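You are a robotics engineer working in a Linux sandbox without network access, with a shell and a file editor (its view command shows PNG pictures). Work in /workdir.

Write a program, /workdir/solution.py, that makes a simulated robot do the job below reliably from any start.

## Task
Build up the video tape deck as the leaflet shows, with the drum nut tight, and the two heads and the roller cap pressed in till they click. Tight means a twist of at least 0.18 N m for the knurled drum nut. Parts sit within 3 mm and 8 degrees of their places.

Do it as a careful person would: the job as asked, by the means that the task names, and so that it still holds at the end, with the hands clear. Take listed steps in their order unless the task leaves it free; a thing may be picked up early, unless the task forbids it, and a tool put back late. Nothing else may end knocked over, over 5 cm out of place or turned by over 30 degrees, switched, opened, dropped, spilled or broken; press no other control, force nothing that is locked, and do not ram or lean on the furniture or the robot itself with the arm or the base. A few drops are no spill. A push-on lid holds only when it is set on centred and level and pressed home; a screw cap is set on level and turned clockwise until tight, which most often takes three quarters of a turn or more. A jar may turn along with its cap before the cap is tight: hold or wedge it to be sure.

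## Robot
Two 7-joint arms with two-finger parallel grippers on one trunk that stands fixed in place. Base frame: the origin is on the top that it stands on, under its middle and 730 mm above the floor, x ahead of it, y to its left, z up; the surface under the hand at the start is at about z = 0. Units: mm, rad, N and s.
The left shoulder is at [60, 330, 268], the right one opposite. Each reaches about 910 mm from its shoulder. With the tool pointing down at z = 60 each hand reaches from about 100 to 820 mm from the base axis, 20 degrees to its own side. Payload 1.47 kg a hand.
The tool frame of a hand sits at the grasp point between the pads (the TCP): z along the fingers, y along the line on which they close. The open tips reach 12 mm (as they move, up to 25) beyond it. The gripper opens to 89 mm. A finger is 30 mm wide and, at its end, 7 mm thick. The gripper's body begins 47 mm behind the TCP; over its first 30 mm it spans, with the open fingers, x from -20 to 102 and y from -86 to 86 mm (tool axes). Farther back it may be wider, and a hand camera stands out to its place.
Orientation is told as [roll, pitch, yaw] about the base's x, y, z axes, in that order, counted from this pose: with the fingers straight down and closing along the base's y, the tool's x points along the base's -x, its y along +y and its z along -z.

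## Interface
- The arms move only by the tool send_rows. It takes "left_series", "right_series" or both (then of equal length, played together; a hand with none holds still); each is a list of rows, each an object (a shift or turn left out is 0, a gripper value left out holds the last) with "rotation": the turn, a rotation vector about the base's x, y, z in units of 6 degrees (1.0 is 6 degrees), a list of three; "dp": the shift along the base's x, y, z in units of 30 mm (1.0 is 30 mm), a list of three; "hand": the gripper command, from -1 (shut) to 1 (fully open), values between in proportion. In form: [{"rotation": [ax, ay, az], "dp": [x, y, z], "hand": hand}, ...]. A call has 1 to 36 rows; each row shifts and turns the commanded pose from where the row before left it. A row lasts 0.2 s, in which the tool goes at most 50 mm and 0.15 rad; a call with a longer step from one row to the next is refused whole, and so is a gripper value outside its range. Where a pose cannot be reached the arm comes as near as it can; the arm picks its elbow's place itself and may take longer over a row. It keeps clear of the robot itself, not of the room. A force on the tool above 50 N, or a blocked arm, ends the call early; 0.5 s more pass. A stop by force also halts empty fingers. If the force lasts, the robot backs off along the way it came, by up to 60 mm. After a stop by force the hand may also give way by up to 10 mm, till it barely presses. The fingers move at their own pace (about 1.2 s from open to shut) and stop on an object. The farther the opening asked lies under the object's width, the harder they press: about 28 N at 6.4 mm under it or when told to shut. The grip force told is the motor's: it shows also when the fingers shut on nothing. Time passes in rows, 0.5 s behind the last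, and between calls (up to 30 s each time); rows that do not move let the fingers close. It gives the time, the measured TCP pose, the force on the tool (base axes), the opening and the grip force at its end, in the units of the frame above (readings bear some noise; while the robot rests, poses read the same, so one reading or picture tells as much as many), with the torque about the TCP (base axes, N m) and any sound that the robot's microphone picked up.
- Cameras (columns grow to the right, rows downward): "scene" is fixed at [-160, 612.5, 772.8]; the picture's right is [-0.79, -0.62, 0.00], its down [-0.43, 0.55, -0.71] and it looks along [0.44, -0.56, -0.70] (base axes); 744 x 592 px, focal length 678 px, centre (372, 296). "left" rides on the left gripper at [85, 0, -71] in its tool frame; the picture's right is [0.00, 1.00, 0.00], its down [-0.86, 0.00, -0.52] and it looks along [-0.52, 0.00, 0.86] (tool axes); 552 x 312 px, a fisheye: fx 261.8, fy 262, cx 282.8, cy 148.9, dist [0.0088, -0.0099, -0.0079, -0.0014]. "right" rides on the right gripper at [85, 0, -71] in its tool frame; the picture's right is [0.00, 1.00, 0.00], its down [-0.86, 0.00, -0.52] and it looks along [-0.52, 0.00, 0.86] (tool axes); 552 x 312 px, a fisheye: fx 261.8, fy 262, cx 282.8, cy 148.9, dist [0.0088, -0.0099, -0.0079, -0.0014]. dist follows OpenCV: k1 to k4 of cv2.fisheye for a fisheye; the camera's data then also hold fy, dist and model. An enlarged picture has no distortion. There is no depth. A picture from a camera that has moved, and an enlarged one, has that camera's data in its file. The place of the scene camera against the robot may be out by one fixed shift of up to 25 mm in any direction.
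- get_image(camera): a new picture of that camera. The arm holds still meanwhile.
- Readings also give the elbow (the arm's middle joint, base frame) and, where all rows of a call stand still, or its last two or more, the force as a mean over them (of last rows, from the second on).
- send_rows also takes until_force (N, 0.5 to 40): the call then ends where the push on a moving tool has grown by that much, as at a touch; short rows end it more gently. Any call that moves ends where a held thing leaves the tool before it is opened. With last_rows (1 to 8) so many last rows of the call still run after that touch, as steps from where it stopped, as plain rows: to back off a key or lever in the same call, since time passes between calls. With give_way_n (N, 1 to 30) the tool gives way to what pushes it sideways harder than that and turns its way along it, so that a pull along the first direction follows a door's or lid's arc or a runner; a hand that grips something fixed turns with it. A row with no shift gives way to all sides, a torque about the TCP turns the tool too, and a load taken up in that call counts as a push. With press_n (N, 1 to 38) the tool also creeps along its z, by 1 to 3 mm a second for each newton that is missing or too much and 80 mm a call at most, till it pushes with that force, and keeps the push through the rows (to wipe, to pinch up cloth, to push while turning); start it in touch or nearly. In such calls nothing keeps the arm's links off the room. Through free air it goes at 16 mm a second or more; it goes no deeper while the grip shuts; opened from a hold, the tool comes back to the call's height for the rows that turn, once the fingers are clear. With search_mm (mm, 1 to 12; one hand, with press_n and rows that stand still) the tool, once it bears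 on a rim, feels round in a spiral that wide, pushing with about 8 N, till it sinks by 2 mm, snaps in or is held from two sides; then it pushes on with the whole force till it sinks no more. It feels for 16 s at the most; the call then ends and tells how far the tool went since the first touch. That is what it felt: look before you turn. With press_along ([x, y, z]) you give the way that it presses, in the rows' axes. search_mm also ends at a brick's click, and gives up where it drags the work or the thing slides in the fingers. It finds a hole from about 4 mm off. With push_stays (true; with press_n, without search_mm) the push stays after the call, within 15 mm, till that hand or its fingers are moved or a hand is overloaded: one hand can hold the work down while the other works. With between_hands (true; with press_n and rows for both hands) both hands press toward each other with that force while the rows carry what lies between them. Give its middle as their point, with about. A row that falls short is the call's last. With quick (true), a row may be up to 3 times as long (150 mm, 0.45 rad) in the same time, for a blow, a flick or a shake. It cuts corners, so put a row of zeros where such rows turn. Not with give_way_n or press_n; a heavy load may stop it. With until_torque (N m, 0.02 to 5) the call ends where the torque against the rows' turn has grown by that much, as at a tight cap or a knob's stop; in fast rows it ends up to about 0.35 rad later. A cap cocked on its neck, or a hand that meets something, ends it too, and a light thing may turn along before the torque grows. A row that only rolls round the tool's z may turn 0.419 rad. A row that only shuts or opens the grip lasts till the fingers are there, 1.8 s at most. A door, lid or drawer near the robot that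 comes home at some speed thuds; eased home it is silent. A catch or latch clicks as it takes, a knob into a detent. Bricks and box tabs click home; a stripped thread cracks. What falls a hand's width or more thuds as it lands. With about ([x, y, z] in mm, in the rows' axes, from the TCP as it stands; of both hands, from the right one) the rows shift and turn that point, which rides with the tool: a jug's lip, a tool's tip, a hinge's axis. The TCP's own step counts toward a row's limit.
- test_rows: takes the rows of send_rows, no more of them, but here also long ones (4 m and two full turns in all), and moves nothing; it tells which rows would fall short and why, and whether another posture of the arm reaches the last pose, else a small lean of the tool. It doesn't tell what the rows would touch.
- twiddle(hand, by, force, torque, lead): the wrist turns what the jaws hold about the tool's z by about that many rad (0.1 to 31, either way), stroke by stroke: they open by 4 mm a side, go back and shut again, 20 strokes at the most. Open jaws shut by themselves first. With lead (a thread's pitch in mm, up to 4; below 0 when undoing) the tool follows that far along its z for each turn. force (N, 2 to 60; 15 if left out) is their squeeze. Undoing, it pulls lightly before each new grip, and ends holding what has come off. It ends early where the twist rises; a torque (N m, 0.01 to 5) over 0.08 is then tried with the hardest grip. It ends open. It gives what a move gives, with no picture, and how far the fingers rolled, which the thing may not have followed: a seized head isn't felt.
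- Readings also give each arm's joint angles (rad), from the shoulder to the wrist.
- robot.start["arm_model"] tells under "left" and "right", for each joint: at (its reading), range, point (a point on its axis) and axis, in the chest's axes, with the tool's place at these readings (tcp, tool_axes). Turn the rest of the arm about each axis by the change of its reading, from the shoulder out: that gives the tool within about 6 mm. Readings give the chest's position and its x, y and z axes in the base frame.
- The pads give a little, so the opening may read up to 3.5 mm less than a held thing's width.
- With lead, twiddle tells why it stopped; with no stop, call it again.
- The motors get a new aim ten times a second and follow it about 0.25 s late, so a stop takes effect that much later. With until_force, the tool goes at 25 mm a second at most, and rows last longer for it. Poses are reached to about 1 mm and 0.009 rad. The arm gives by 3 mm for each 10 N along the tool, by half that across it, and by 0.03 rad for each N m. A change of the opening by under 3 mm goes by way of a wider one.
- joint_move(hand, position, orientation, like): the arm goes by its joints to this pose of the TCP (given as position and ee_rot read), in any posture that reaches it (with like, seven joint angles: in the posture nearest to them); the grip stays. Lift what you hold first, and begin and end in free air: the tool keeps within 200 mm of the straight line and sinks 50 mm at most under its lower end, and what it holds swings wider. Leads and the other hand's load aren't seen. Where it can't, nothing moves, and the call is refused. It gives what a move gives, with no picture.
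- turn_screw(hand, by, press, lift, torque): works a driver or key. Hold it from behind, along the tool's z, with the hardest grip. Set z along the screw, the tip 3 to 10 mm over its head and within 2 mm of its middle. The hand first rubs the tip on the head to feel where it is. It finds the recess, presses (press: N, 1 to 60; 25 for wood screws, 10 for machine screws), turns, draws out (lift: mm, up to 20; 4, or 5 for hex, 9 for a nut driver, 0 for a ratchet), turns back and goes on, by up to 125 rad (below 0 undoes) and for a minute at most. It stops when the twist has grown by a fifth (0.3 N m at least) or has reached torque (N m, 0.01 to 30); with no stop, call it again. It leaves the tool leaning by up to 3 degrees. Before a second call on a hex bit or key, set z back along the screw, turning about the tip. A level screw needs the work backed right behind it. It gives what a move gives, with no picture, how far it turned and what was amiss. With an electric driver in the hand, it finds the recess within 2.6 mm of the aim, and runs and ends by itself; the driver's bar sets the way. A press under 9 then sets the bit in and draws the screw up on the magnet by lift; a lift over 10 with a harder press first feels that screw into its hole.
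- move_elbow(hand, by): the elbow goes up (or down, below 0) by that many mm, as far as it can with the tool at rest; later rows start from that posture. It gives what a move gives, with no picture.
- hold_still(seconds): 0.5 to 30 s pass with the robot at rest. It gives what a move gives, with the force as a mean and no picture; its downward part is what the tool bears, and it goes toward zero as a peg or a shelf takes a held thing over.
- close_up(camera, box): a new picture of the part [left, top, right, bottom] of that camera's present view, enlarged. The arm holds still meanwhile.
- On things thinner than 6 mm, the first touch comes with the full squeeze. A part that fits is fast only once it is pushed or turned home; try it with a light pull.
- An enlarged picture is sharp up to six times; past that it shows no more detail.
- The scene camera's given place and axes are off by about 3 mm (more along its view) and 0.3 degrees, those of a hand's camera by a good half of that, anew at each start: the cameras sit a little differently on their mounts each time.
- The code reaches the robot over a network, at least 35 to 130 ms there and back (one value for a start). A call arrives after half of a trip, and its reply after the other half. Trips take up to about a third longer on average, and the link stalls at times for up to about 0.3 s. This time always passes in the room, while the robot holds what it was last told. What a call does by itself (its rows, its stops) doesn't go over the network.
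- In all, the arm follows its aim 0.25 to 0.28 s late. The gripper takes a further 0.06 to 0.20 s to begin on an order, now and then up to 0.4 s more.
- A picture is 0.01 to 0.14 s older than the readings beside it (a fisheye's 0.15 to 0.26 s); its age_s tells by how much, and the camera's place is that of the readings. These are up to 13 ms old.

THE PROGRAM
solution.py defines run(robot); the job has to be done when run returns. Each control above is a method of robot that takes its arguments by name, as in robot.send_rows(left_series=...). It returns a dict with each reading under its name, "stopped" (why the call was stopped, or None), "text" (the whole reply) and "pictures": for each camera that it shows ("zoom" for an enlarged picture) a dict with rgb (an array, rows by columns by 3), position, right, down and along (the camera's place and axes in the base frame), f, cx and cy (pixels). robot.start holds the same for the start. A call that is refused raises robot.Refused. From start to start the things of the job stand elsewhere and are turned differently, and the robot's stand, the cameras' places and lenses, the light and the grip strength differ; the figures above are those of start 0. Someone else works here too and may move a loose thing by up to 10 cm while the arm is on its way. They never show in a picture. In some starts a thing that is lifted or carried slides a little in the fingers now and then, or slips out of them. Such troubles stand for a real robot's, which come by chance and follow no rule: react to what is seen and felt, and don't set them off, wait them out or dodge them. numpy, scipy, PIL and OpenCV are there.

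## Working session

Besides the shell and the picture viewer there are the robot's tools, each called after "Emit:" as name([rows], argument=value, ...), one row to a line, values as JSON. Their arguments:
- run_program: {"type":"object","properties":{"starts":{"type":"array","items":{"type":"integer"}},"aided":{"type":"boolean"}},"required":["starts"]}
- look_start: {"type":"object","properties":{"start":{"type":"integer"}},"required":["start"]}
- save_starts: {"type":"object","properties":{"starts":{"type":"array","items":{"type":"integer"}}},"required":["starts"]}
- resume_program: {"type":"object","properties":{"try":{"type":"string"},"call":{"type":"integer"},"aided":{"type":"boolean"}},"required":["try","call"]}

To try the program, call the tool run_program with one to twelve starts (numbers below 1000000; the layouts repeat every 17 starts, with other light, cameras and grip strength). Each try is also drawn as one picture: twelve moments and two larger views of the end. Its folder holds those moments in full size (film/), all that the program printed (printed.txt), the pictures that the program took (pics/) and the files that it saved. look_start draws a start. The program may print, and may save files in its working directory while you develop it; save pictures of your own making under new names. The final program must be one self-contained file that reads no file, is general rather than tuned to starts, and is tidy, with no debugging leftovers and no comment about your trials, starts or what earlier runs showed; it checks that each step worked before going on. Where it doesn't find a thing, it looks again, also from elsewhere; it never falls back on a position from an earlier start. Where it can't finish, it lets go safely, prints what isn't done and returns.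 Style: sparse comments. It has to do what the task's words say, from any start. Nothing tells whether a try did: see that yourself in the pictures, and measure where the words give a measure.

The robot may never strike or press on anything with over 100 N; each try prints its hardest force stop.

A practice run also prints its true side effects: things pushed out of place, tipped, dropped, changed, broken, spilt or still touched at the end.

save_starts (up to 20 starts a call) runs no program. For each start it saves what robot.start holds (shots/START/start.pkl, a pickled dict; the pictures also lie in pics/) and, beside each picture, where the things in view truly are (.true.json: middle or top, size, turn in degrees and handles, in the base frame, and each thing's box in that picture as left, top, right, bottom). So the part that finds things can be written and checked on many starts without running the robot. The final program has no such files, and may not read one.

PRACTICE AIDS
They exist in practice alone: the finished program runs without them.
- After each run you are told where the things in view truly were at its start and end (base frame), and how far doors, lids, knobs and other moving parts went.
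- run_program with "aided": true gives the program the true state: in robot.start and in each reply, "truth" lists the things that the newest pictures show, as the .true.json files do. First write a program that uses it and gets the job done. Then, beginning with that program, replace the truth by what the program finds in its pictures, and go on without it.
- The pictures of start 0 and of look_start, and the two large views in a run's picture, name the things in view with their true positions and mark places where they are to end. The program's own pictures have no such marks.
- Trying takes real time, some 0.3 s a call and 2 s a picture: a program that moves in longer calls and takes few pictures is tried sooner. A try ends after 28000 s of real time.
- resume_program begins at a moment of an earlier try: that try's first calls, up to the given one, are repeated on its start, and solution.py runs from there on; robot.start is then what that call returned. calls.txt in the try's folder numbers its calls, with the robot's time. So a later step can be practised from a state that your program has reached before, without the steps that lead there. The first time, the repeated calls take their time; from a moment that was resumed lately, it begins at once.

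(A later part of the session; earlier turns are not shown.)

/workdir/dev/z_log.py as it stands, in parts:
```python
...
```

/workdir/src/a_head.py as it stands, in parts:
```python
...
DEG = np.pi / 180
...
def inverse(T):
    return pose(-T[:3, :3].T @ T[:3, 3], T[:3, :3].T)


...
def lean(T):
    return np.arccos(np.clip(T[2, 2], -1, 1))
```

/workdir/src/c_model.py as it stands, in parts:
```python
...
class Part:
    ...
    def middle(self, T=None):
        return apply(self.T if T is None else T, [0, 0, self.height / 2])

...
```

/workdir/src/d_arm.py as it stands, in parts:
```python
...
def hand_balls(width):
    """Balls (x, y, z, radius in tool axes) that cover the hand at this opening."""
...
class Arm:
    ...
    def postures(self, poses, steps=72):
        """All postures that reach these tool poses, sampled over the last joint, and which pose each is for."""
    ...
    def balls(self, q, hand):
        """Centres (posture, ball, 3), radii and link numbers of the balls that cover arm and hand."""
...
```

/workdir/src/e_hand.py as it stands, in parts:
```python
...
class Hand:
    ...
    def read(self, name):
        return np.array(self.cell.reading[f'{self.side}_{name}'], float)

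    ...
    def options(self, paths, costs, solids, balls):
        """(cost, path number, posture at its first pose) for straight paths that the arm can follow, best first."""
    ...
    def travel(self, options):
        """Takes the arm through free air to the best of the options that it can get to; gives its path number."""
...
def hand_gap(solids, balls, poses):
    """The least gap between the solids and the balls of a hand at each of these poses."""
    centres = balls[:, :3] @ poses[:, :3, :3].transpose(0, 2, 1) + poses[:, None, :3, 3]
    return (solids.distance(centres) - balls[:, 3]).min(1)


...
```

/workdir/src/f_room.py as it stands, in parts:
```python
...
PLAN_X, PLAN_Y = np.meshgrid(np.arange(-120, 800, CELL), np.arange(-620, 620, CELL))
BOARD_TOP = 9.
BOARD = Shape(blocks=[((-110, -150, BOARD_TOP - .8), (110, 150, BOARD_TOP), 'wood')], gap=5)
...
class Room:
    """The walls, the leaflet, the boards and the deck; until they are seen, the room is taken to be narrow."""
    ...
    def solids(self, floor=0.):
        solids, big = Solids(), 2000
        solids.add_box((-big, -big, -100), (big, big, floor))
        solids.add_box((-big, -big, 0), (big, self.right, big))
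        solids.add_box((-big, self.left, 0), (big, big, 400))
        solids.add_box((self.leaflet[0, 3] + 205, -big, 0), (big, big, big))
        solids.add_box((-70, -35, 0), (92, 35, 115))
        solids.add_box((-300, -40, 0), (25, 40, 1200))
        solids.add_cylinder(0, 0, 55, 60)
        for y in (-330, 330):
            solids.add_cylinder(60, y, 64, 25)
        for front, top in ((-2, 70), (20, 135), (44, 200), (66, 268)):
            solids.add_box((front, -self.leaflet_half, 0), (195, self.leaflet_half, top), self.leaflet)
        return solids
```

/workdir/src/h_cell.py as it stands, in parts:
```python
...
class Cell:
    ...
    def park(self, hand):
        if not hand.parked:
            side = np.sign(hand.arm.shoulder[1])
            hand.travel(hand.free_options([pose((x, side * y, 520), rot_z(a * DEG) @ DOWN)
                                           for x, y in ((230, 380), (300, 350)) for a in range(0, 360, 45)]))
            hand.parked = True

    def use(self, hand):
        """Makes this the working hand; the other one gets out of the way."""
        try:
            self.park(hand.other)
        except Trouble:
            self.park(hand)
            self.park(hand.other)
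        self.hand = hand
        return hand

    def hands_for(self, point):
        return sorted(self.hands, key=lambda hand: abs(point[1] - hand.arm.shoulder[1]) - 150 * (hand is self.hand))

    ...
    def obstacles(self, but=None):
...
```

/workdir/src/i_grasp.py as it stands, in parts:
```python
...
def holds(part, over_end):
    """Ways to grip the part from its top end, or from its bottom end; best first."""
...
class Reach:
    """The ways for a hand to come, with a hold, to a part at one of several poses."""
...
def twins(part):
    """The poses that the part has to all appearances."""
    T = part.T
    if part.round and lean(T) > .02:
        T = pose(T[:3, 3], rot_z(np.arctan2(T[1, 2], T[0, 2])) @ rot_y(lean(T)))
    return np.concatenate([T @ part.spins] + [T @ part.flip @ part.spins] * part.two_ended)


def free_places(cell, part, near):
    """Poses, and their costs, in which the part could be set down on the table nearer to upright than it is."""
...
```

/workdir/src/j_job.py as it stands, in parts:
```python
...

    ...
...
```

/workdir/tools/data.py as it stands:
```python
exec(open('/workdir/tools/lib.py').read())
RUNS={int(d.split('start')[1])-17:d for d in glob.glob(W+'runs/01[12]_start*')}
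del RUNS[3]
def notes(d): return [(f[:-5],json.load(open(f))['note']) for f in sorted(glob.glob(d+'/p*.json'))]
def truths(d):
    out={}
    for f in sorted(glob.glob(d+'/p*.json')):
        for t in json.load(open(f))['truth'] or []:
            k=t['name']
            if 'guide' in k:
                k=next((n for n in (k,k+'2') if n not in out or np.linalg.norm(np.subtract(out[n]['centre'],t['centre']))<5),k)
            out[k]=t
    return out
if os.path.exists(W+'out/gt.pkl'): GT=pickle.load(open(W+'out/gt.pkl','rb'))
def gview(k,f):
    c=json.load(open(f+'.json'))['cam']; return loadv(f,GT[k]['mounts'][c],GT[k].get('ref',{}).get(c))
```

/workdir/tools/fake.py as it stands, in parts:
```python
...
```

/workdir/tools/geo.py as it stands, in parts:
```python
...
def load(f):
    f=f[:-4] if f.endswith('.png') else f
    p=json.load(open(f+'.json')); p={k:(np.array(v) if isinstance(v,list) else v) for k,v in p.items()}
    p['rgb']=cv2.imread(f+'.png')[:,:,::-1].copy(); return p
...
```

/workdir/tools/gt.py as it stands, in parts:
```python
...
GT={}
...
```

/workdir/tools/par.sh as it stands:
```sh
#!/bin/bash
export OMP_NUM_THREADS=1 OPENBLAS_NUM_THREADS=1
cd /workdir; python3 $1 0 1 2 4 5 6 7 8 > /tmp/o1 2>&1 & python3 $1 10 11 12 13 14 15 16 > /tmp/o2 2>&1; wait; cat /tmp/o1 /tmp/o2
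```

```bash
    for k in usable[np.argsort(costs[usable])]:
        levels = cell.room.levels(points[k], part.bulk + 10)
        if len(chosen) < 8 and len(levels) == 1 and all(np.hypot(*(points[k] - p)[:2]) > 70 for p, _ in chosen):
            chosen.append((np.r_[points[k, :2], levels], costs[k]))
    turns = [np.eye(3)]
    if upside_down(part):
        turns = [rot_y(s * np.pi / 2) @ rot_z(a * np.pi / 2) for s in (-1, 1) for a in range(1 if part.round else 2)]
    poses = [part.resting(point, rot_z(a * DEG) @ R) for point, _ in chosen for a in range(0, 360, 30) for R in turns]
    return np.array(poses).reshape(-1, 4, 4), np.repeat([cost for _, cost in chosen], 12 * len(turns))


def upside_down(part):
    return lean(part.T) > 115 * DEG and not part.two_ended


def plan_grip(cell, hand, part, direct):
    """The best hold, and ways to take it, with which the hand can also bring the part to its seat or to a free place."""
    solids, poses = cell.obstacles(part), twins(part)
    if direct:
        goals, costs = cell.room.deck @ part.seat @ part.spins, 0
        candidates = [(hold.cost + abs(hold.pitch) * 4, hold) for hold in holds(part, False)
                      if abs(hold.pitch) < (1 if part.screws else 35) * DEG and not (part.screws and hold.T[0, 3])]
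    else:
        goals, costs = free_places(cell, part, part.middle())
        candidates = [(hold.cost, hold) for hold in holds(part, upside_down(part))]
    ranked = []
    for cost, hold in candidates if len(goals) else ():
        take = Reach(hand, part, hold, poses, 0, solids)
        if np.isfinite(take.costs).any():
            give = Reach(hand, part, hold, goals, costs, solids, NUT_STROKES[-1] * (direct and part.screws))
            ranked.append((cost + take.costs.min() + give.costs.min(), cost, take, give))
    best = None
    for count, (least, cost, take, give) in enumerate(sorted(ranked, key=lambda entry: entry[0])[:24]):
        if not np.isfinite(least) or best and (best[0] < least + 4 or count > 8):
            break
        taking = take.options(False)
        giving = taking and give.options(True)
        if giving and (not best or cost + taking[0][0] + giving[0][0] < best[0]):
            best = cost + taking[0][0] + giving[0][0], take, taking
    return best


NUT_STROKES = 2., 1.
EOF
cat > src/j_job.py <<'EOF'
# ---------------------------------------------------------------- the job

NUDGES = (0, 0), (0, 0), (.8, 0), (-.8, 0), (0, .7), (0, -.7), (1.6, 0), (-1.6, 0)
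NUT_PITCH, NUT_TORQUES = 1.25, (.27, .22, .2)


class Job(Cell):
    """Takes the parts to the deck one by one."""

    def build(self):
        for part in self.parts:
            if not part.fitted:
                self.fit_part(part)

    def fit_part(self, part):
        placings = 0
        for _ in range(12):
            try:
                if not self.hand.part:
                    placings = 0 if self.pick(part) else 2
                if placings < 2:
                    placings += 1
                    self.place(part)
                    return
                self.set_down(part)
            except (Trouble, self.robot.Refused) as trouble:
                print(f'{part.name}: {trouble}')
                self.back_off()
        raise Trouble(f'the {part.name} could not be fitted')

    def holding(self):
        hand = self.hand
        if hand.part and abs(hand.width + 1.5 - hand.hold.width) > 4.5:
            hand.part.T, hand.part = None, None
        return hand.part is not None

    def check_grip(self):
        if not self.holding():
            raise Trouble('it is not between the fingers')

    def back_off(self):
        """Gets the hand back into free air after a mishap, with its part if that comes along easily."""
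        hand = self.hand
        self.command('hold_still', seconds=1.5)
        for attempt in range(3):
            if not self.holding() and hand.read('finger_force') > 5:
                hand.grip(min(hand.width + 10, 89))
            try:
                return hand.rise()
            except Trouble:
                if self.holding() and attempt:
                    self.let_go(hand.width + 10)

    def let_go(self, opening):
        hand = self.hand
        hand.part.T, hand.part = hand.tool @ hand.held, None
        hand.grip(opening)

    def find(self, part):
        """Finds the loose part and gives close pictures of it."""
        for attempt in range(5):
            if part.T is None:
                self.survey()
            if part.T is not None:
                for hand in self.hands_for(part.middle()):
                    try:
                        views = self.inspect(part) if self.use(hand) else []
                    except Trouble:
                        continue
                    if views:
                        return views
                    break
        raise Trouble('it is not found')

    def pick(self, part):
        """Takes the part up; tells whether it can go straight to its seat from this grip."""
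        views = self.find(part)
        tilt = min(lean(part.T), np.pi - lean(part.T)) if part.two_ended else lean(part.T)
        for direct in (True, False)[int(tilt > 55 * DEG):]:
            for hand in self.hands_for(part.middle()):
                plan = plan_grip(self, self.use(hand), part, direct)
                if plan:
                    self.take(part, views, *plan[1:])
                    return direct
        raise Trouble('there is no way to grip it')

    def take(self, part, views, reach, options):
        hand, hold = self.hand, reach.hold
        hand.grip(hold.width + 14)
        k = hand.travel(options)
        part.T = reach.poses[k]
        if reach.openings[k] < hold.width + 10:
            hand.grip(reach.openings[k])
        hand.creep(before(part.T @ hold.T, hold))
        view = hand.look(part.middle(), 3 * part.bulk + 30)
        flat = laid_flat(part, part.T, self.room)[1] < .01
        slack = [1, 1, .05, .001, .001, .001 if part.round else .03] if flat else [1, 1, 1, .03, .03, .03]
        if support(part.shape, fit(part.shape, part.T, [view], slack), [view]) < .55 * support(part.shape, part.T, views):
            raise Trouble('it is no longer where it was')
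        part.T = fit(part.shape, part.T, views + [view], slack, (.8, .6, .45, .3, .3))
        hand.settle(before(part.T @ hold.T, hold), 1)
        part.handled = True
        hand.creep(part.T @ hold.T)
        hand.grip(0)
        middle, R = apply(inverse(hand.tool), part.middle()) * [1, 0, 1], hold.T[:3, :3].T
        hand.part, hand.hold, hand.held = part, hold, pose(middle - R[:, 2] * part.height / 2, R)
        if not self.holding():
            part.T = reach.poses[k]
            raise Trouble('the fingers did not get hold of it')
        hand.rise()
        self.check_grip()

    def carry(self, part, goals, costs, sweeps=(0.,)):
        """Brings the held part over one of these poses; gives its number, the opening to let go with, and the sweep."""
        hand, solids = self.hand, self.obstacles(part)
        hold = Hold(part, inverse(hand.held), hand.hold.width, 0, 0)
        for sweep in sweeps:
            reach = Reach(hand, part, hold, goals, costs, solids, sweep)
            options = reach.options(True) if len(goals) else []
            if options:
                k = hand.travel(options)
                self.check_grip()
                return k, reach.openings[k], sweep
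        raise Trouble('there is no way to put it down as it is held')

    def see_held(self, view):
        """Corrects the part's pose in the hand; it may have slid along the pads."""
        hand = self.hand
        part, tool = hand.part, hand.tool
        stayed = fit(part.shape, tool @ hand.held, [view], [.15, .05, 2, .002, .02, .002], (1.5, 1.1, .8, .6, .45, .3, .3), tool[:3, :3])
        slides = np.array([(x, 0, z) for x in np.arange(-8, 8.1, .8) for z in np.arange(-8, 8.1, .8)]) @ tool[:3, :3].T
        found = []
        for pitch in np.arange(-24, 25, 6) * DEG:
            T = tool @ pose(R=rot_y(pitch)) @ hand.held
            T = shifted(T, part.middle(stayed) - part.middle(T))
            score = evidence(part, T, view, slides)[0]
            found.append((score.max(), shifted(T, slides[score.argmax()])))
        slid = [fit(part.shape, T, [view], [3, .05, 3, .002, .1, .002], axes=tool[:3, :3]) for _, T in sorted(found, key=lambda f: -f[0])[:3]]
        shares = [support(part.shape, T, [view]) * prior for T, prior in zip([stayed] + slid, (1, .85, .85, .85))]
        log('   held', rel(hand.held, inverse(tool) @ stayed, 1), [rel(hand.held, inverse(tool) @ T, 1) for T in slid[:1]], np.array(shares))  # DEV
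        if max(shares) < .2:
            raise Trouble('it is not seen in the hand')
        hand.held = inverse(tool) @ ([stayed] + slid)[np.argmax(shares)]
        view.covers.append((part.shape, tool @ hand.held))

    def see_deck(self, views):
        """Corrects the deck's pose, and tells whether the last picture bears it out."""
        views[-1].covers += [(p.shape, self.room.deck @ p.seat) for p in self.parts if p.fitted]
        deck = fit_flat(DECK, self.room.deck, views[-1:], (3, 2, 1.5, 1, .7, .5, .4, .3))
        log('   deck', rel(self.room.deck, deck), edge_support(DECK, deck, views[-1]))  # DEV
        if support(DECK, deck, views[-1:]) < .38:
            return False
        self.room.deck = deck
        return True

    def sight(self, part, size):
        """Looks at the held part and the deck under it."""
        hand = self.hand
        view = hand.look((apply(hand.tool @ hand.held, [0, 0, 0]) + apply(self.room.deck, part.seat[:3, 3])) / 2, size)
        self.check_grip()
        self.see_held(view)
        return self.see_deck([view])

    def place(self, part):
        hand = self.hand
        for _ in range(3):
            k, opening, sweep = self.carry(part, self.room.deck @ part.seat @ part.spins, 0, NUT_STROKES if part.screws else (0.,))
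            if self.sight(part, 220):
                self.thread(part, part.spins[k])
                break
            self.find_deck()
        else:
            raise Trouble('the deck is not seen under it')
        done = self.screw(part, sweep) if part.screws else self.push_home(part)
        self.let_go(opening)
        hand.rise()
        self.confirm(part, done)

    def height(self, part):
        """How far the held part is above its seat."""
        return (self.hand.tool @ self.hand.held)[2, 3] - part.seat[2, 3]

    def thread(self, part, spin):
        """Lowers the held part onto its post or into its socket."""
        hand = self.hand

        def over(height):
            return shifted(self.room.deck @ part.seat @ spin @ inverse(hand.held), UP * height)

        for aside in NUDGES:
            hand.creep(over(part.entry + 6))
            if not self.sight(part, 140):
                raise Trouble('the deck is no longer seen under it')
            along = unit(np.cross(hand.tool[:3, 1], UP))
            hand.settle(shifted(over(part.entry + 3), aside[0] * along + aside[1] * np.cross(UP, along)))
            hand.press(3, 8 + int(part.entry / 3))
            log('   in', aside, 'height %.1f of %.1f' % (self.height(part), part.entry), hand.tool[:2, 3] - over(0)[:2, 3])  # DEV
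            self.check_grip()
            if self.height(part) < part.entry - 1.2:
                return
            hand.glide(shifted(hand.aim, 3 * UP))
        raise Trouble('it does not go on')

    def push_home(self, part):
        """Presses the held part down; tells whether it has clicked, if it should."""
        for force in (6, 10, 14, 18) if part.clicks else (4, 7):
            if not part.clicks and self.height(part) < 1:
                break
            clicked = self.hand.press(force)
            log('   push', force, 'height %.1f' % self.height(part), clicked)  # DEV
            if clicked:
                return True
        return not part.clicks

    def screw(self, part, sweep):
        """Runs the nut down, stroke by stroke, and tightens it."""
        hand = self.hand
        first, start = self.height(part), hand.aim[:3, :3]
        centre = apply(self.room.deck, part.seat[:3, 3]) - start @ hand.held[:3, 3]

        def grip_anew(height):
            hand.grip(hand.hold.width + 8)
            hand.glide(pose(centre + UP * height, start), sweep=.14)
            hand.settle(pose(centre + UP * height, start), .7)
            hand.grip(0)
            if not self.holding():
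                raise Trouble('the fingers lost the nut')

        hand.glide(shifted(hand.aim, .5 * UP))
        for stroke in range(int(10 * 2 * np.pi / sweep)):
            height = max(first - stroke * sweep / (2 * np.pi) * NUT_PITCH, 0)
            if stroke:
                grip_anew(height)
            lower = pose(centre + UP * max(height - sweep / (2 * np.pi) * NUT_PITCH, 0), start)
            if hand.glide(rolled(lower, -sweep), sweep=.07, until_torque=.1):
                log('   stop at stroke', stroke, 'height', height)  # DEV
                if height > 2.5:
                    continue
                for torque in NUT_TORQUES:
                    grip_anew(0)
                    stopped = hand.glide(rolled(hand.aim, -min(sweep, 1.2)), sweep=.035, until_torque=torque)
                    log('   tighten', torque, stopped, wrap(heading(hand.tool) - heading(pose(R=start))))  # DEV
                    if stopped:
                        return True
        raise Trouble('it does not come tight')

    def seat_error(self, part):
        """Looks at the part on the deck: how far it is above its seat, or None if it is not seen there."""
        seat = self.room.deck @ part.seat
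        view = self.hand.look(part.middle(seat), 140)
        slack = [.3, .3, 5, .02, .02, .03]
        poses = [fit(part.shape, shifted(seat, UP * z), [view], slack) for z in np.arange(0, part.entry + 1, 3.5)]
        scores = [evidence(part, T, view) for T in poses]
        T = max(poses, key=lambda T: evidence(part, T, view)[0][0] * support(part.shape, T, [view]))
        score, most = evidence(part, T, view)
        log('   seat', rel(seat, T), 'share %.2f edges %.2f' % (score[0] / most, support(part.shape, T, [view])))  # DEV
        return T[2, 3] - seat[2, 3] if support(part.shape, T, [view]) > .25 and score[0] > .3 * most else None

    def confirm(self, part, done):
        """Checks that the part sits home, and presses it with the fingertips if it doesn't."""
        hand = self.hand
        for attempt in range(3):
            error = self.seat_error(part)
            if error is None:
                raise Trouble('it is not seen on its seat')
            if error < 1.5 and (done or attempt == 2 and not part.screws):
                part.fitted = True
                return
            top = apply(self.room.deck @ part.seat, [0, 0, part.height + error])
            hand.grip(0)
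            hand.creep(pose(top + UP * (tip_reach(0) + 4), align(hand.aim[:3, 2], -UP) @ hand.aim[:3, :3]))
            hand.press(3, 8)
            done |= any(hand.press(force) for force in ((10, 16, 24, 32) if part.clicks else (6, 10)))
            hand.glide(shifted(hand.aim, 5 * UP))
            hand.grip(60)
            hand.rise()
        raise Trouble('it does not sit home')

    def set_down(self, part):
        """Stands the held part on a free place, to be gripped anew."""
        hand = self.hand
        goals, costs = free_places(self, part, hand.tool[:3, 3])
        k, opening, _ = self.carry(part, goals, costs)
        self.see_held(hand.look(part.middle(hand.tool @ hand.held), 3 * part.bulk + 30))
        hand.creep(shifted(goals[k] @ inverse(hand.held), 4 * UP))
        hand.press(2, 5)
        hand.glide(shifted(hand.aim, .3 * UP))
        self.let_go(opening)
        hand.creep(before(hand.aim, hand.hold))
        hand.rise()


def run(robot):
    job = Job(robot)
    try:
        job.build()
    except (Trouble, robot.Refused) as trouble:
        print(trouble)
    for hand in job.hands:
        job.park(hand)
    missing = [part.name for part in job.parts if not part.fitted]
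    print('not done: ' + ', '.join(missing) if missing else 'the deck is built')
EOF
python3 - <<'EOF'
s=open('/workdir/dev/z_log.py').read()
s+='''
def rel(A, B, short=False):
    D = inverse(A) @ B
    if short:
        return np.r_[(B[:3, 3] - A[:3, 3])[[0, 2]], turn_vector(B[:3, :3] @ A[:3, :3].T)[1] / DEG].round(1).tolist()
    return np.r_[D[:3, 3], turn_vector(D[:3, :3]) / DEG].round(2).tolist()
_run, _print = run, print
def print(*a, **k):
    _print(*a, **k)
    if 'file' not in k: log('PRINT', *a)
def _trace(cls, name):
    f = getattr(cls, name)
    def g(self, *a, **k):
        log('>>', name, *[x.name for x in a if isinstance(x, Part)])
        self.robot.note = name + ' ' + ''.join(x.name for x in a if isinstance(x, Part))
        return f(self, *a, **k)
    setattr(cls, name, g)
for _n in 'survey calibrate find_deck inspect take place set_down confirm back_off screw'.split(): _trace(Job, _n)
_pin = pin_down
def pin_down(part, views, *a):
    r = _pin(part, views, *a); log('   pin', len(views), a[-1], part.middle(r[0]), 'lean %.0f share %.2f edges %.2f' % (lean(r[0]) / DEG, r[1], r[2])); return r
_plan = plan_grip
def plan_grip(cell, hand, part, direct):
    t0 = _time.process_time(); r = _plan(cell, hand, part, direct)
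    log('   plan', hand.side, direct, r and ('%.1f' % r[0], 'pitch %.0f' % (r[1].hold.pitch / DEG), r[1].hold.T[:3, 3], r[1].hold.width), '%.0fs' % (_time.process_time() - t0)); return r
def run(robot):
    t0 = _time.time(); robot = Logged(robot)
    try: _run(robot)
    except Exception: print(traceback.format_exc()[-500:])
    print('%d calls %d pics %.0f s real, %.0f s sim' % (robot.n, robot.k, _time.time() - t0, robot.last['time']))
'''
open('/workdir/dev/z_log.py','w').write(s)
EOF
tools/build.sh dev/z_log.py
cat > tools/fake.py <<'EOF'
exec(open('/workdir/tools/data.py').read())
def log(*a): pass
for _f in sorted(glob.glob(W+'src/[i-z]_*.py')): exec(compile(open(_f).read(),_f,'exec'))
class FakeRobot:
    class Refused(Exception): pass
    def __init__(s,k):
        s.start=pickle.load(open(W+'shots/%d/start.pkl'%k,'rb')); s.r=dict(s.start); s.r['stopped']=None; s.moves=0
    def joint_move(s,hand,position,orientation,like):
        s.r=dict(s.r); s.r[hand+'_position']=position; s.r[hand+'_ee_rot']=orientation; s.r[hand+'_joint angles']=like; s.moves+=1; return s.r
EOF
cat > /tmp/a.py <<'EOF'
exec(open('/workdir/tools/fake.py').read())
for k in range(17):
    c=Job(FakeRobot(k)); out=[]
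    for h in c.hands:
        sp=h.space(c.room.solids(SAFE_HEIGHT),h.balls()); out.append('%s %s %.0f'%(h.side,h.tool[:3,3].round(),sp.clearance(h.q)))
    t0=time.time()
    try: c.use(c.hands[1]); ok='ok'
    except Trouble as e: ok=e
    print(k,out,ok,c.robot.moves,'%.1f'%(time.time()-t0))
EOF
python3 /tmp/a.py
```

```text
0 ['left [378. 267. 361.] -70', 'right [456. -80. 252.] 58'] the left arm finds no free way 1 13.5
1 ['left [410. 215. 269.] 32', 'right [ 363. -148.  330.] -48'] ok 1 0.2
2 ['left [381. 430. 361.] -39', 'right [463.  12. 295.] 88'] ok 2 0.2
3 ['left [366. 283. 354.] 19', 'right [388. -50. 328.] 44'] ok 1 0.2
4 ['left [468. 321. 263.] 41', 'right [ 451. -103.  253.] 46'] ok 1 0.2
5 ['left [394. 360. 312.] 1', 'right [389. -46. 328.] 47'] ok 1 0.2
6 ['left [364. 286. 344.] -31', 'right [386. -66. 300.] 35'] ok 2 0.2
7 ['left [406. 346. 295.] 16', 'right [462. -35. 256.] 76'] ok 1 0.2
8 ['left [461. 322. 278.] 40', 'right [386. -65. 310.] 35'] ok 1 0.2
9 ['left [331. 323. 361.] -45', 'right [462.  12. 252.] 78'] ok 2 0.2
10 ['left [385. 257. 312.] -67', 'right [389. -48. 320.] 46'] ok 2 2.1
11 ['left [429. 174. 301.] 41', 'right [ 414. -208.  320.] -7'] ok 1 0.2
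12 ['left [498. 354. 267.] 7', 'right [390. -34. 319.] 53'] ok 1 0.2
13 ['left [438. 418. 317.] -42', 'right [387. -62. 302.] 38'] ok 2 0.2
14 ['left [393. 245. 321.] 2', 'right [ 452. -101.  281.] 45'] ok 1 0.1
15 ['left [348. 305. 362.] -66', 'right [462. -33. 322.] 77'] ok 2 0.6
16 ['left [334. 204. 355.] -33', 'right [388. -54. 350.] 43'] ok 2 0.2
```

```bash
cd /workdir; python3 - <<'EOF'
s=open('src/h_cell.py').read()
s=s.replace('''    def use(self, hand):
        """Makes this the working hand; the other one gets out of the way."""
        try:
            self.park(hand.other)
        except Trouble:
            self.park(hand)
            self.park(hand.other)
        self.hand = hand
''','''    def park_both(self):
        try:
            self.park(self.hand)
        except Trouble:
            self.park(self.hand.other)
            self.park(self.hand)
        self.park(self.hand.other)

    def draw_in(self):
        """Parks the arms at the start, when the walls are only known to be beyond them."""
        for hand in self.hands:
            (centres,), radii, _ = hand.arm.balls(hand.q, hand.balls())
            self.room.left = max(self.room.left, (centres[:, 1] + radii)[centres[:, 2] - radii < SHELF_TOP].max() + 10)
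            self.room.right = min(self.room.right, (centres[:, 1] - radii).min() - 10)
        self.park_both()
        self.room = Room()

    def use(self, hand):
        """Makes this the working hand; the other one gets out of the way."""
        self.park(hand.other)
        self.hand = hand
''')
open('src/h_cell.py','w').write(s)
s=open('src/f_room.py').read()
s=s.replace("BOARD_TOP = 9.","BOARD_TOP, SHELF_TOP = 9., 400.").replace("(big, big, 400))","(big, big, SHELF_TOP))")
open('src/f_room.py','w').write(s)
s=open('src/j_job.py').read()
s=s.replace("    def build(self):\n","    def build(self):\n        self.draw_in()\n").replace("    for hand in job.hands:\n        job.park(hand)\n","    job.park_both()\n")
open('src/j_job.py','w').write(s)
EOF
cat > tools/t_plan.py <<'EOF'
exec(open('/workdir/tools/fake.py').read())
for k in map(int,sys.argv[1:]):
    c=Job(FakeRobot(k)); c.draw_in(); t0=time.time()
    c.room.__dict__.update(pickle.load(open(W+'out/surv%d.pkl'%k,'rb'))[0]); line=[]
    for p,g in zip(c.parts,GT[k]['parts']): p.T=g['T']
    for h in c.hands: h.look=lambda *a: None
    for p in c.parts:
        s=''
        for rep in range(3):
            tilt=min(lean(p.T),np.pi-lean(p.T)) if p.two_ended else lean(p.T); plan=None
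            for direct in (True,False)[int(tilt>55*DEG):]:
                for n,hand in enumerate(c.hands_for(p.middle())):
                    plan=plan_grip(c,c.use(hand),p,direct)
                    if plan: break
                if plan: break
            if not plan: s+='FAIL:'+p.name; break
            hold=plan[1].hold; s+='%s%s%.0f%s'%('' if direct else 'S','*'*n,plan[0],'p%.0f'%(hold.pitch/DEG) if abs(hold.pitch)>.01 else '')
            try:
                i=hand.travel(plan[2]); hand.part,hand.hold,hand.held=p,hold,inverse(hold.T); c.robot.r[hand.side+'_width']=hold.width
                goals,costs=(c.room.deck@p.seat@p.spins,0) if direct else free_places(c,p,p.middle())
                i,_,sw=c.carry(p,goals,costs,NUT_STROKES if p.screws and direct else (0.,)); p.T=goals[i]
                if sw==1: s+='short'
            except Trouble as e: s+='(%s)'%e
            hand.part=None
            if direct: break
            s+='>'
        p.fitted=True; line.append(s)
    print(k,' '.join(line),c.robot.moves,'%.0fs'%(time.time()-t0),flush=True)
EOF
tools/par.sh tools/t_plan.py
```

```text
Traceback (most recent call last):
  File "/workdir/tools/t_plan.py", line 13, in <module>
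    plan=plan_grip(c,c.use(hand),p,direct)
  File "/workdir/src/i_grasp.py", line 127, in plan_grip
    candidates = [(hold.cost, hold) for hold in holds(part, upside_down(part))]
                                                ~~~~~^^^^^^^^^^^^^^^^^^^^^^^^^
  File "/workdir/src/i_grasp.py", line 17, in holds
    floors = [(low, 0), (low + 3, .4)] + [(3, .6)] * (low > 4 and part.radius < 2 * half.max())
                                         ~~~~~~~~~~^~~~~~~~~~~~~~~~~~~~~~~~~~~~~~~~~~~~~~~~~~~~
TypeError: can't multiply sequence by non-int of type 'numpy.bool'
Traceback (most recent call last):
  File "/workdir/tools/t_plan.py", line 13, in <module>
    plan=plan_grip(c,c.use(hand),p,direct)
  File "/workdir/src/i_grasp.py", line 123, in plan_grip
    candidates = [(hold.cost + abs(hold.pitch) * 4, hold) for hold in holds(part, False)
                                                                      ~~~~~^^^^^^^^^^^^^
  File "/workdir/src/i_grasp.py", line 17, in holds
    floors = [(low, 0), (low + 3, .4)] + [(3, .6)] * (low > 4 and part.radius < 2 * half.max())
                                         ~~~~~~~~~~^~~~~~~~~~~~~~~~~~~~~~~~~~~~~~~~~~~~~~~~~~~~
TypeError: can't multiply sequence by non-int of type 'numpy.bool'
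```

```bash
cd /workdir; python3 - <<'EOF'
s=open('src/i_grasp.py').read()
s=s.replace('''    floors = [(low, 0), (low + 3, .4)] + [(3, .6)] * (low > 4 and part.radius < 2 * half.max())
    contact = (max(low - 3, 0) if len(floors) < 3 else 0), high
''','''    floors, contact = [(low, 0), (low + 3, .4)], (low - 3, high)
    if low > 4 and part.radius < 2 * half.max():
        floors, contact = floors + [(3, .6)], (0, high)
''')
open('src/i_grasp.py','w').write(s)
EOF
tools/par.sh tools/t_plan.py
```

```text
0 S14p75>3 6 6 2 7 4 10 4p-15 2 3 2 2 1 7p-15 68 48s
1 6 2 2 2 FAIL:drum nut 5p-15 7 3 2 5p-15 14p-30 4 1 4 76 53s
2 4 8p-15 2 2 5 4 4 3 4 6p-15 2 2 1 1 64 45s
4 9 4 3 4p-15 4 3 6 3 3 6 1 4 1 S4p-30>2 89 46s
5 6 5 6 2 3 FAIL:pinch roller 6 S15p75>4 2 12 2 13p-30 2 2 74 44s
6 3 FAIL:erase head 2 2 6 4 4 3 3 4 2 2 6p15 2 70 40s
7 6 5p-15 3 5 3 3 8 4 5 10p-15 3 9p-15 1 2 74 37s
8 9(the left arm finds no free way) 3 3 2 6 3 11 4 4 2 3 3 2 5p-15 63 35s
10 3 3 3 7 3 4 6p-15 3 6p-15 5 7p-15 2 1 1 67 48s
11 2 S14p75>4 3 2 3 7p-15 3 3 5 7 2 4 3 3 74 57s
12 S9p75>2 5 2 2 S6p-15>2 S11p-30>3 6 4 4 5 2 2 2 6 82 59s
13 5 5 3 3 3 4 7 5 S17p75>3 3 3 4 1 2 77 46s
14 5p-15 2 7p-15 3 3 5 4 3 2 3 2 4 3 1 81 34s
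15 5 6 4 2 S7p-15>4 4 7 6p-15 4p-15 5 2 3 4 2 102 44s
16 4 2 2 2 S11p-45>3 3 11p-15 4 2 3 6p-15 5 1 2 66 49s
```

```bash
cd /workdir; cat > /tmp/a.py <<'EOF'
exec(open('/workdir/tools/fake.py').read())
for k,i in ((1,4),(5,5),(6,1),(0,0),(13,8)):
    c=Job(FakeRobot(k)); c.draw_in()
    c.room.__dict__.update(pickle.load(open(W+'out/surv%d.pkl'%k,'rb'))[0])
    for p,g in zip(c.parts,GT[k]['parts']): p.T=g['T']
    for p in c.parts[:i]: p.fitted=True
    part=c.parts[i]; print(k,part.name,part.middle(),part.T[:3,2],'deck',c.room.deck[:2,3])
    hand=c.use(c.hands_for(part.middle())[0]); solids=c.obstacles(part); poses=twins(part); goals,costs=free_places(c,part,part.middle()); R=[]
    for hold in holds(part,False):
        take=Reach(hand,part,hold,poses,0,solids)
        if np.isfinite(take.costs).any():
            give=Reach(hand,part,hold,goals,costs,solids); R.append((hold.cost+take.costs.min()+give.costs.min(),hold,take,give))
    R.sort(key=lambda r:r[0]); seen={}
    for n,(cst,h,t,g) in enumerate(R):
        key=(round(h.pitch/DEG),h.width)
        if key in seen: continue
        seen[key]=1; a=t.options(False); b=g.options(True)
        bulk=hand_balls(h.width+14); bulk=bulk[bulk[:,3]>12]; j=t.costs.argmin()
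        print('  #%d'%n,key,'hold %.1f take %.1f give %.1f'%(h.cost,t.costs.min(),g.costs.min()),'bulk gap %.0f'%hand_gap(solids,bulk,t.grips[j:j+1])[0],'ik',len(hand.arm.postures(t.grips[j:j+1])[0]),a and round(a[0][0],1),b and round(b[0][0],1))
EOF
python3 /tmp/a.py
```

```text
1 drum nut [168.01 354.53  12.18] [-0.67  0.28  0.69] deck [371.33 -71.33]
  #0 (-15, np.float64(26.0)) hold 1.7 take 1.1 give 1.5 bulk gap 11 ik 0 [] 2.4
  #1 (15, np.float64(26.0)) hold 1.7 take 1.1 give 1.5 bulk gap 2 ik 0 [] 2.6
  #2 (0, np.float64(26.0)) hold 1.1 take 2.0 give 1.4 bulk gap -2 ik 38 [] 2.5
  #6 (-30, np.float64(26.0)) hold 2.5 take 0.5 give 1.9 bulk gap 19 ik 0 [] 2.9
  #7 (30, np.float64(26.0)) hold 2.5 take 0.5 give 1.9 bulk gap 19 ik 0 [] 3.2
  #12 (-45, np.float64(26.0)) hold 2.4 take 0.4 give 2.6 bulk gap 24 ik 2 [] 7.8
  #13 (45, np.float64(26.0)) hold 2.4 take 0.4 give 2.6 bulk gap 24 ik 1 [] 3.9
  #22 (60, np.float64(26.0)) hold 2.4 take 0.3 give 3.6 bulk gap 33 ik 68 [] 5.3
  #23 (-60, np.float64(26.0)) hold 2.4 take 0.3 give 3.6 bulk gap 33 ik 58 6.3 []
  #31 (-75, np.float64(26.0)) hold 1.8 take 0.7 give 4.9 bulk gap 26 ik 78 4.0 []
  #32 (75, np.float64(26.0)) hold 1.8 take 0.7 give 4.9 bulk gap 38 ik 82 7.3 8.4
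5 pinch roller [ 354.99 -468.36   10.65] [ 0.06 -1.    0.03] deck [267.57 -44.11]
  #0 (-75, np.float64(22.0)) hold 0.6 take 1.2 give 4.6 bulk gap -19 ik 82 [] []
  #1 (75, np.float64(22.0)) hold 0.6 take 1.2 give 4.6 bulk gap -66 ik 79 [] 8.6
  #4 (-30, np.float64(22.0)) hold 2.1 take 2.8 give 1.9 bulk gap -126 ik 49 [] 2.5
  #5 (30, np.float64(22.0)) hold 2.1 take 2.8 give 1.9 bulk gap -126 ik 56 [] 2.9
  #6 (-15, np.float64(22.0)) hold 1.9 take 3.7 give 1.2 bulk gap -117 ik 31 [] 1.9
  #7 (15, np.float64(22.0)) hold 1.9 take 3.7 give 1.2 bulk gap -117 ik 40 [] 2.2
  #10 (-60, np.float64(22.0)) hold 2.4 take 1.1 give 3.6 bulk gap -60 ik 73 [] []
  #11 (60, np.float64(22.0)) hold 2.4 take 1.1 give 3.6 bulk gap -77 ik 73 [] 5.8
  #20 (-45, np.float64(22.0)) hold 2.0 take 3.7 give 2.3 bulk gap -101 ik 62 [] 6.7
  #21 (45, np.float64(22.0)) hold 2.0 take 3.7 give 2.3 bulk gap -101 ik 65 [] 3.5
6 erase head [202.   313.66   6.29] [-0.99 -0.15 -0.03] deck [402.79   3.79]
  #0 (-60, np.float64(18.0)) hold 1.2 take 1.3 give 3.4 bulk gap 36 ik 0 [] []
  #1 (60, np.float64(18.0)) hold 1.2 take 1.3 give 3.4 bulk gap -2 ik 0 [] 5.6
  #2 (-75, np.float64(18.0)) hold 1.2 take 0.6 give 4.8 bulk gap 45 ik 0 [] []
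  #3 (75, np.float64(18.0)) hold 1.2 take 0.6 give 4.8 bulk gap 29 ik 0 [] 9.0
  #4 (-30, np.float64(18.0)) hold 1.9 take 3.1 give 1.8 bulk gap 9 ik 59 [] 3.2
  #5 (30, np.float64(18.0)) hold 1.9 take 3.1 give 1.8 bulk gap -48 ik 58 [] 3.1
  #6 (-45, np.float64(18.0)) hold 3.0 take 1.9 give 2.4 bulk gap 26 ik 0 [] 8.5
  #7 (45, np.float64(18.0)) hold 3.0 take 1.9 give 2.4 bulk gap -31 ik 0 [] 3.6
  #12 (15, np.float64(18.0)) hold 1.9 take 6.0 give 1.4 bulk gap -71 ik 81 [] 2.3
  #13 (-15, np.float64(18.0)) hold 1.9 take 6.0 give 1.4 bulk gap -14 ik 83 [] 2.2
0 sound head [411.77 168.59   9.34] [ 0.56 -0.83  0.02] deck [363.68 -11.34]
  #0 (-75, np.float64(26.0)) hold 1.2 take 1.2 give 4.6 bulk gap 17 ik 65 4.1 []
  #1 (75, np.float64(26.0)) hold 1.2 take 1.2 give 4.6 bulk gap 17 ik 70 3.5 8.9
13 guide roller [250.75 172.7    7.4 ] [-0.02 -1.    0.02] deck [297.44  21.67]
  #0 (-75, np.float64(15.0)) hold 1.9 take 0.8 give 4.7 bulk gap 24 ik 80 2.7 []
  #1 (75, np.float64(15.0)) hold 1.9 take 0.8 give 4.7 bulk gap 3 ik 83 6.9 8.0
  #2 (-45, np.float64(15.0)) hold 3.0 take 2.2 give 2.4 bulk gap 3 ik 78 9.0 7.7
  #3 (45, np.float64(15.0)) hold 3.0 take 2.2 give 2.4 bulk gap -37 ik 76 [] 2.9
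```

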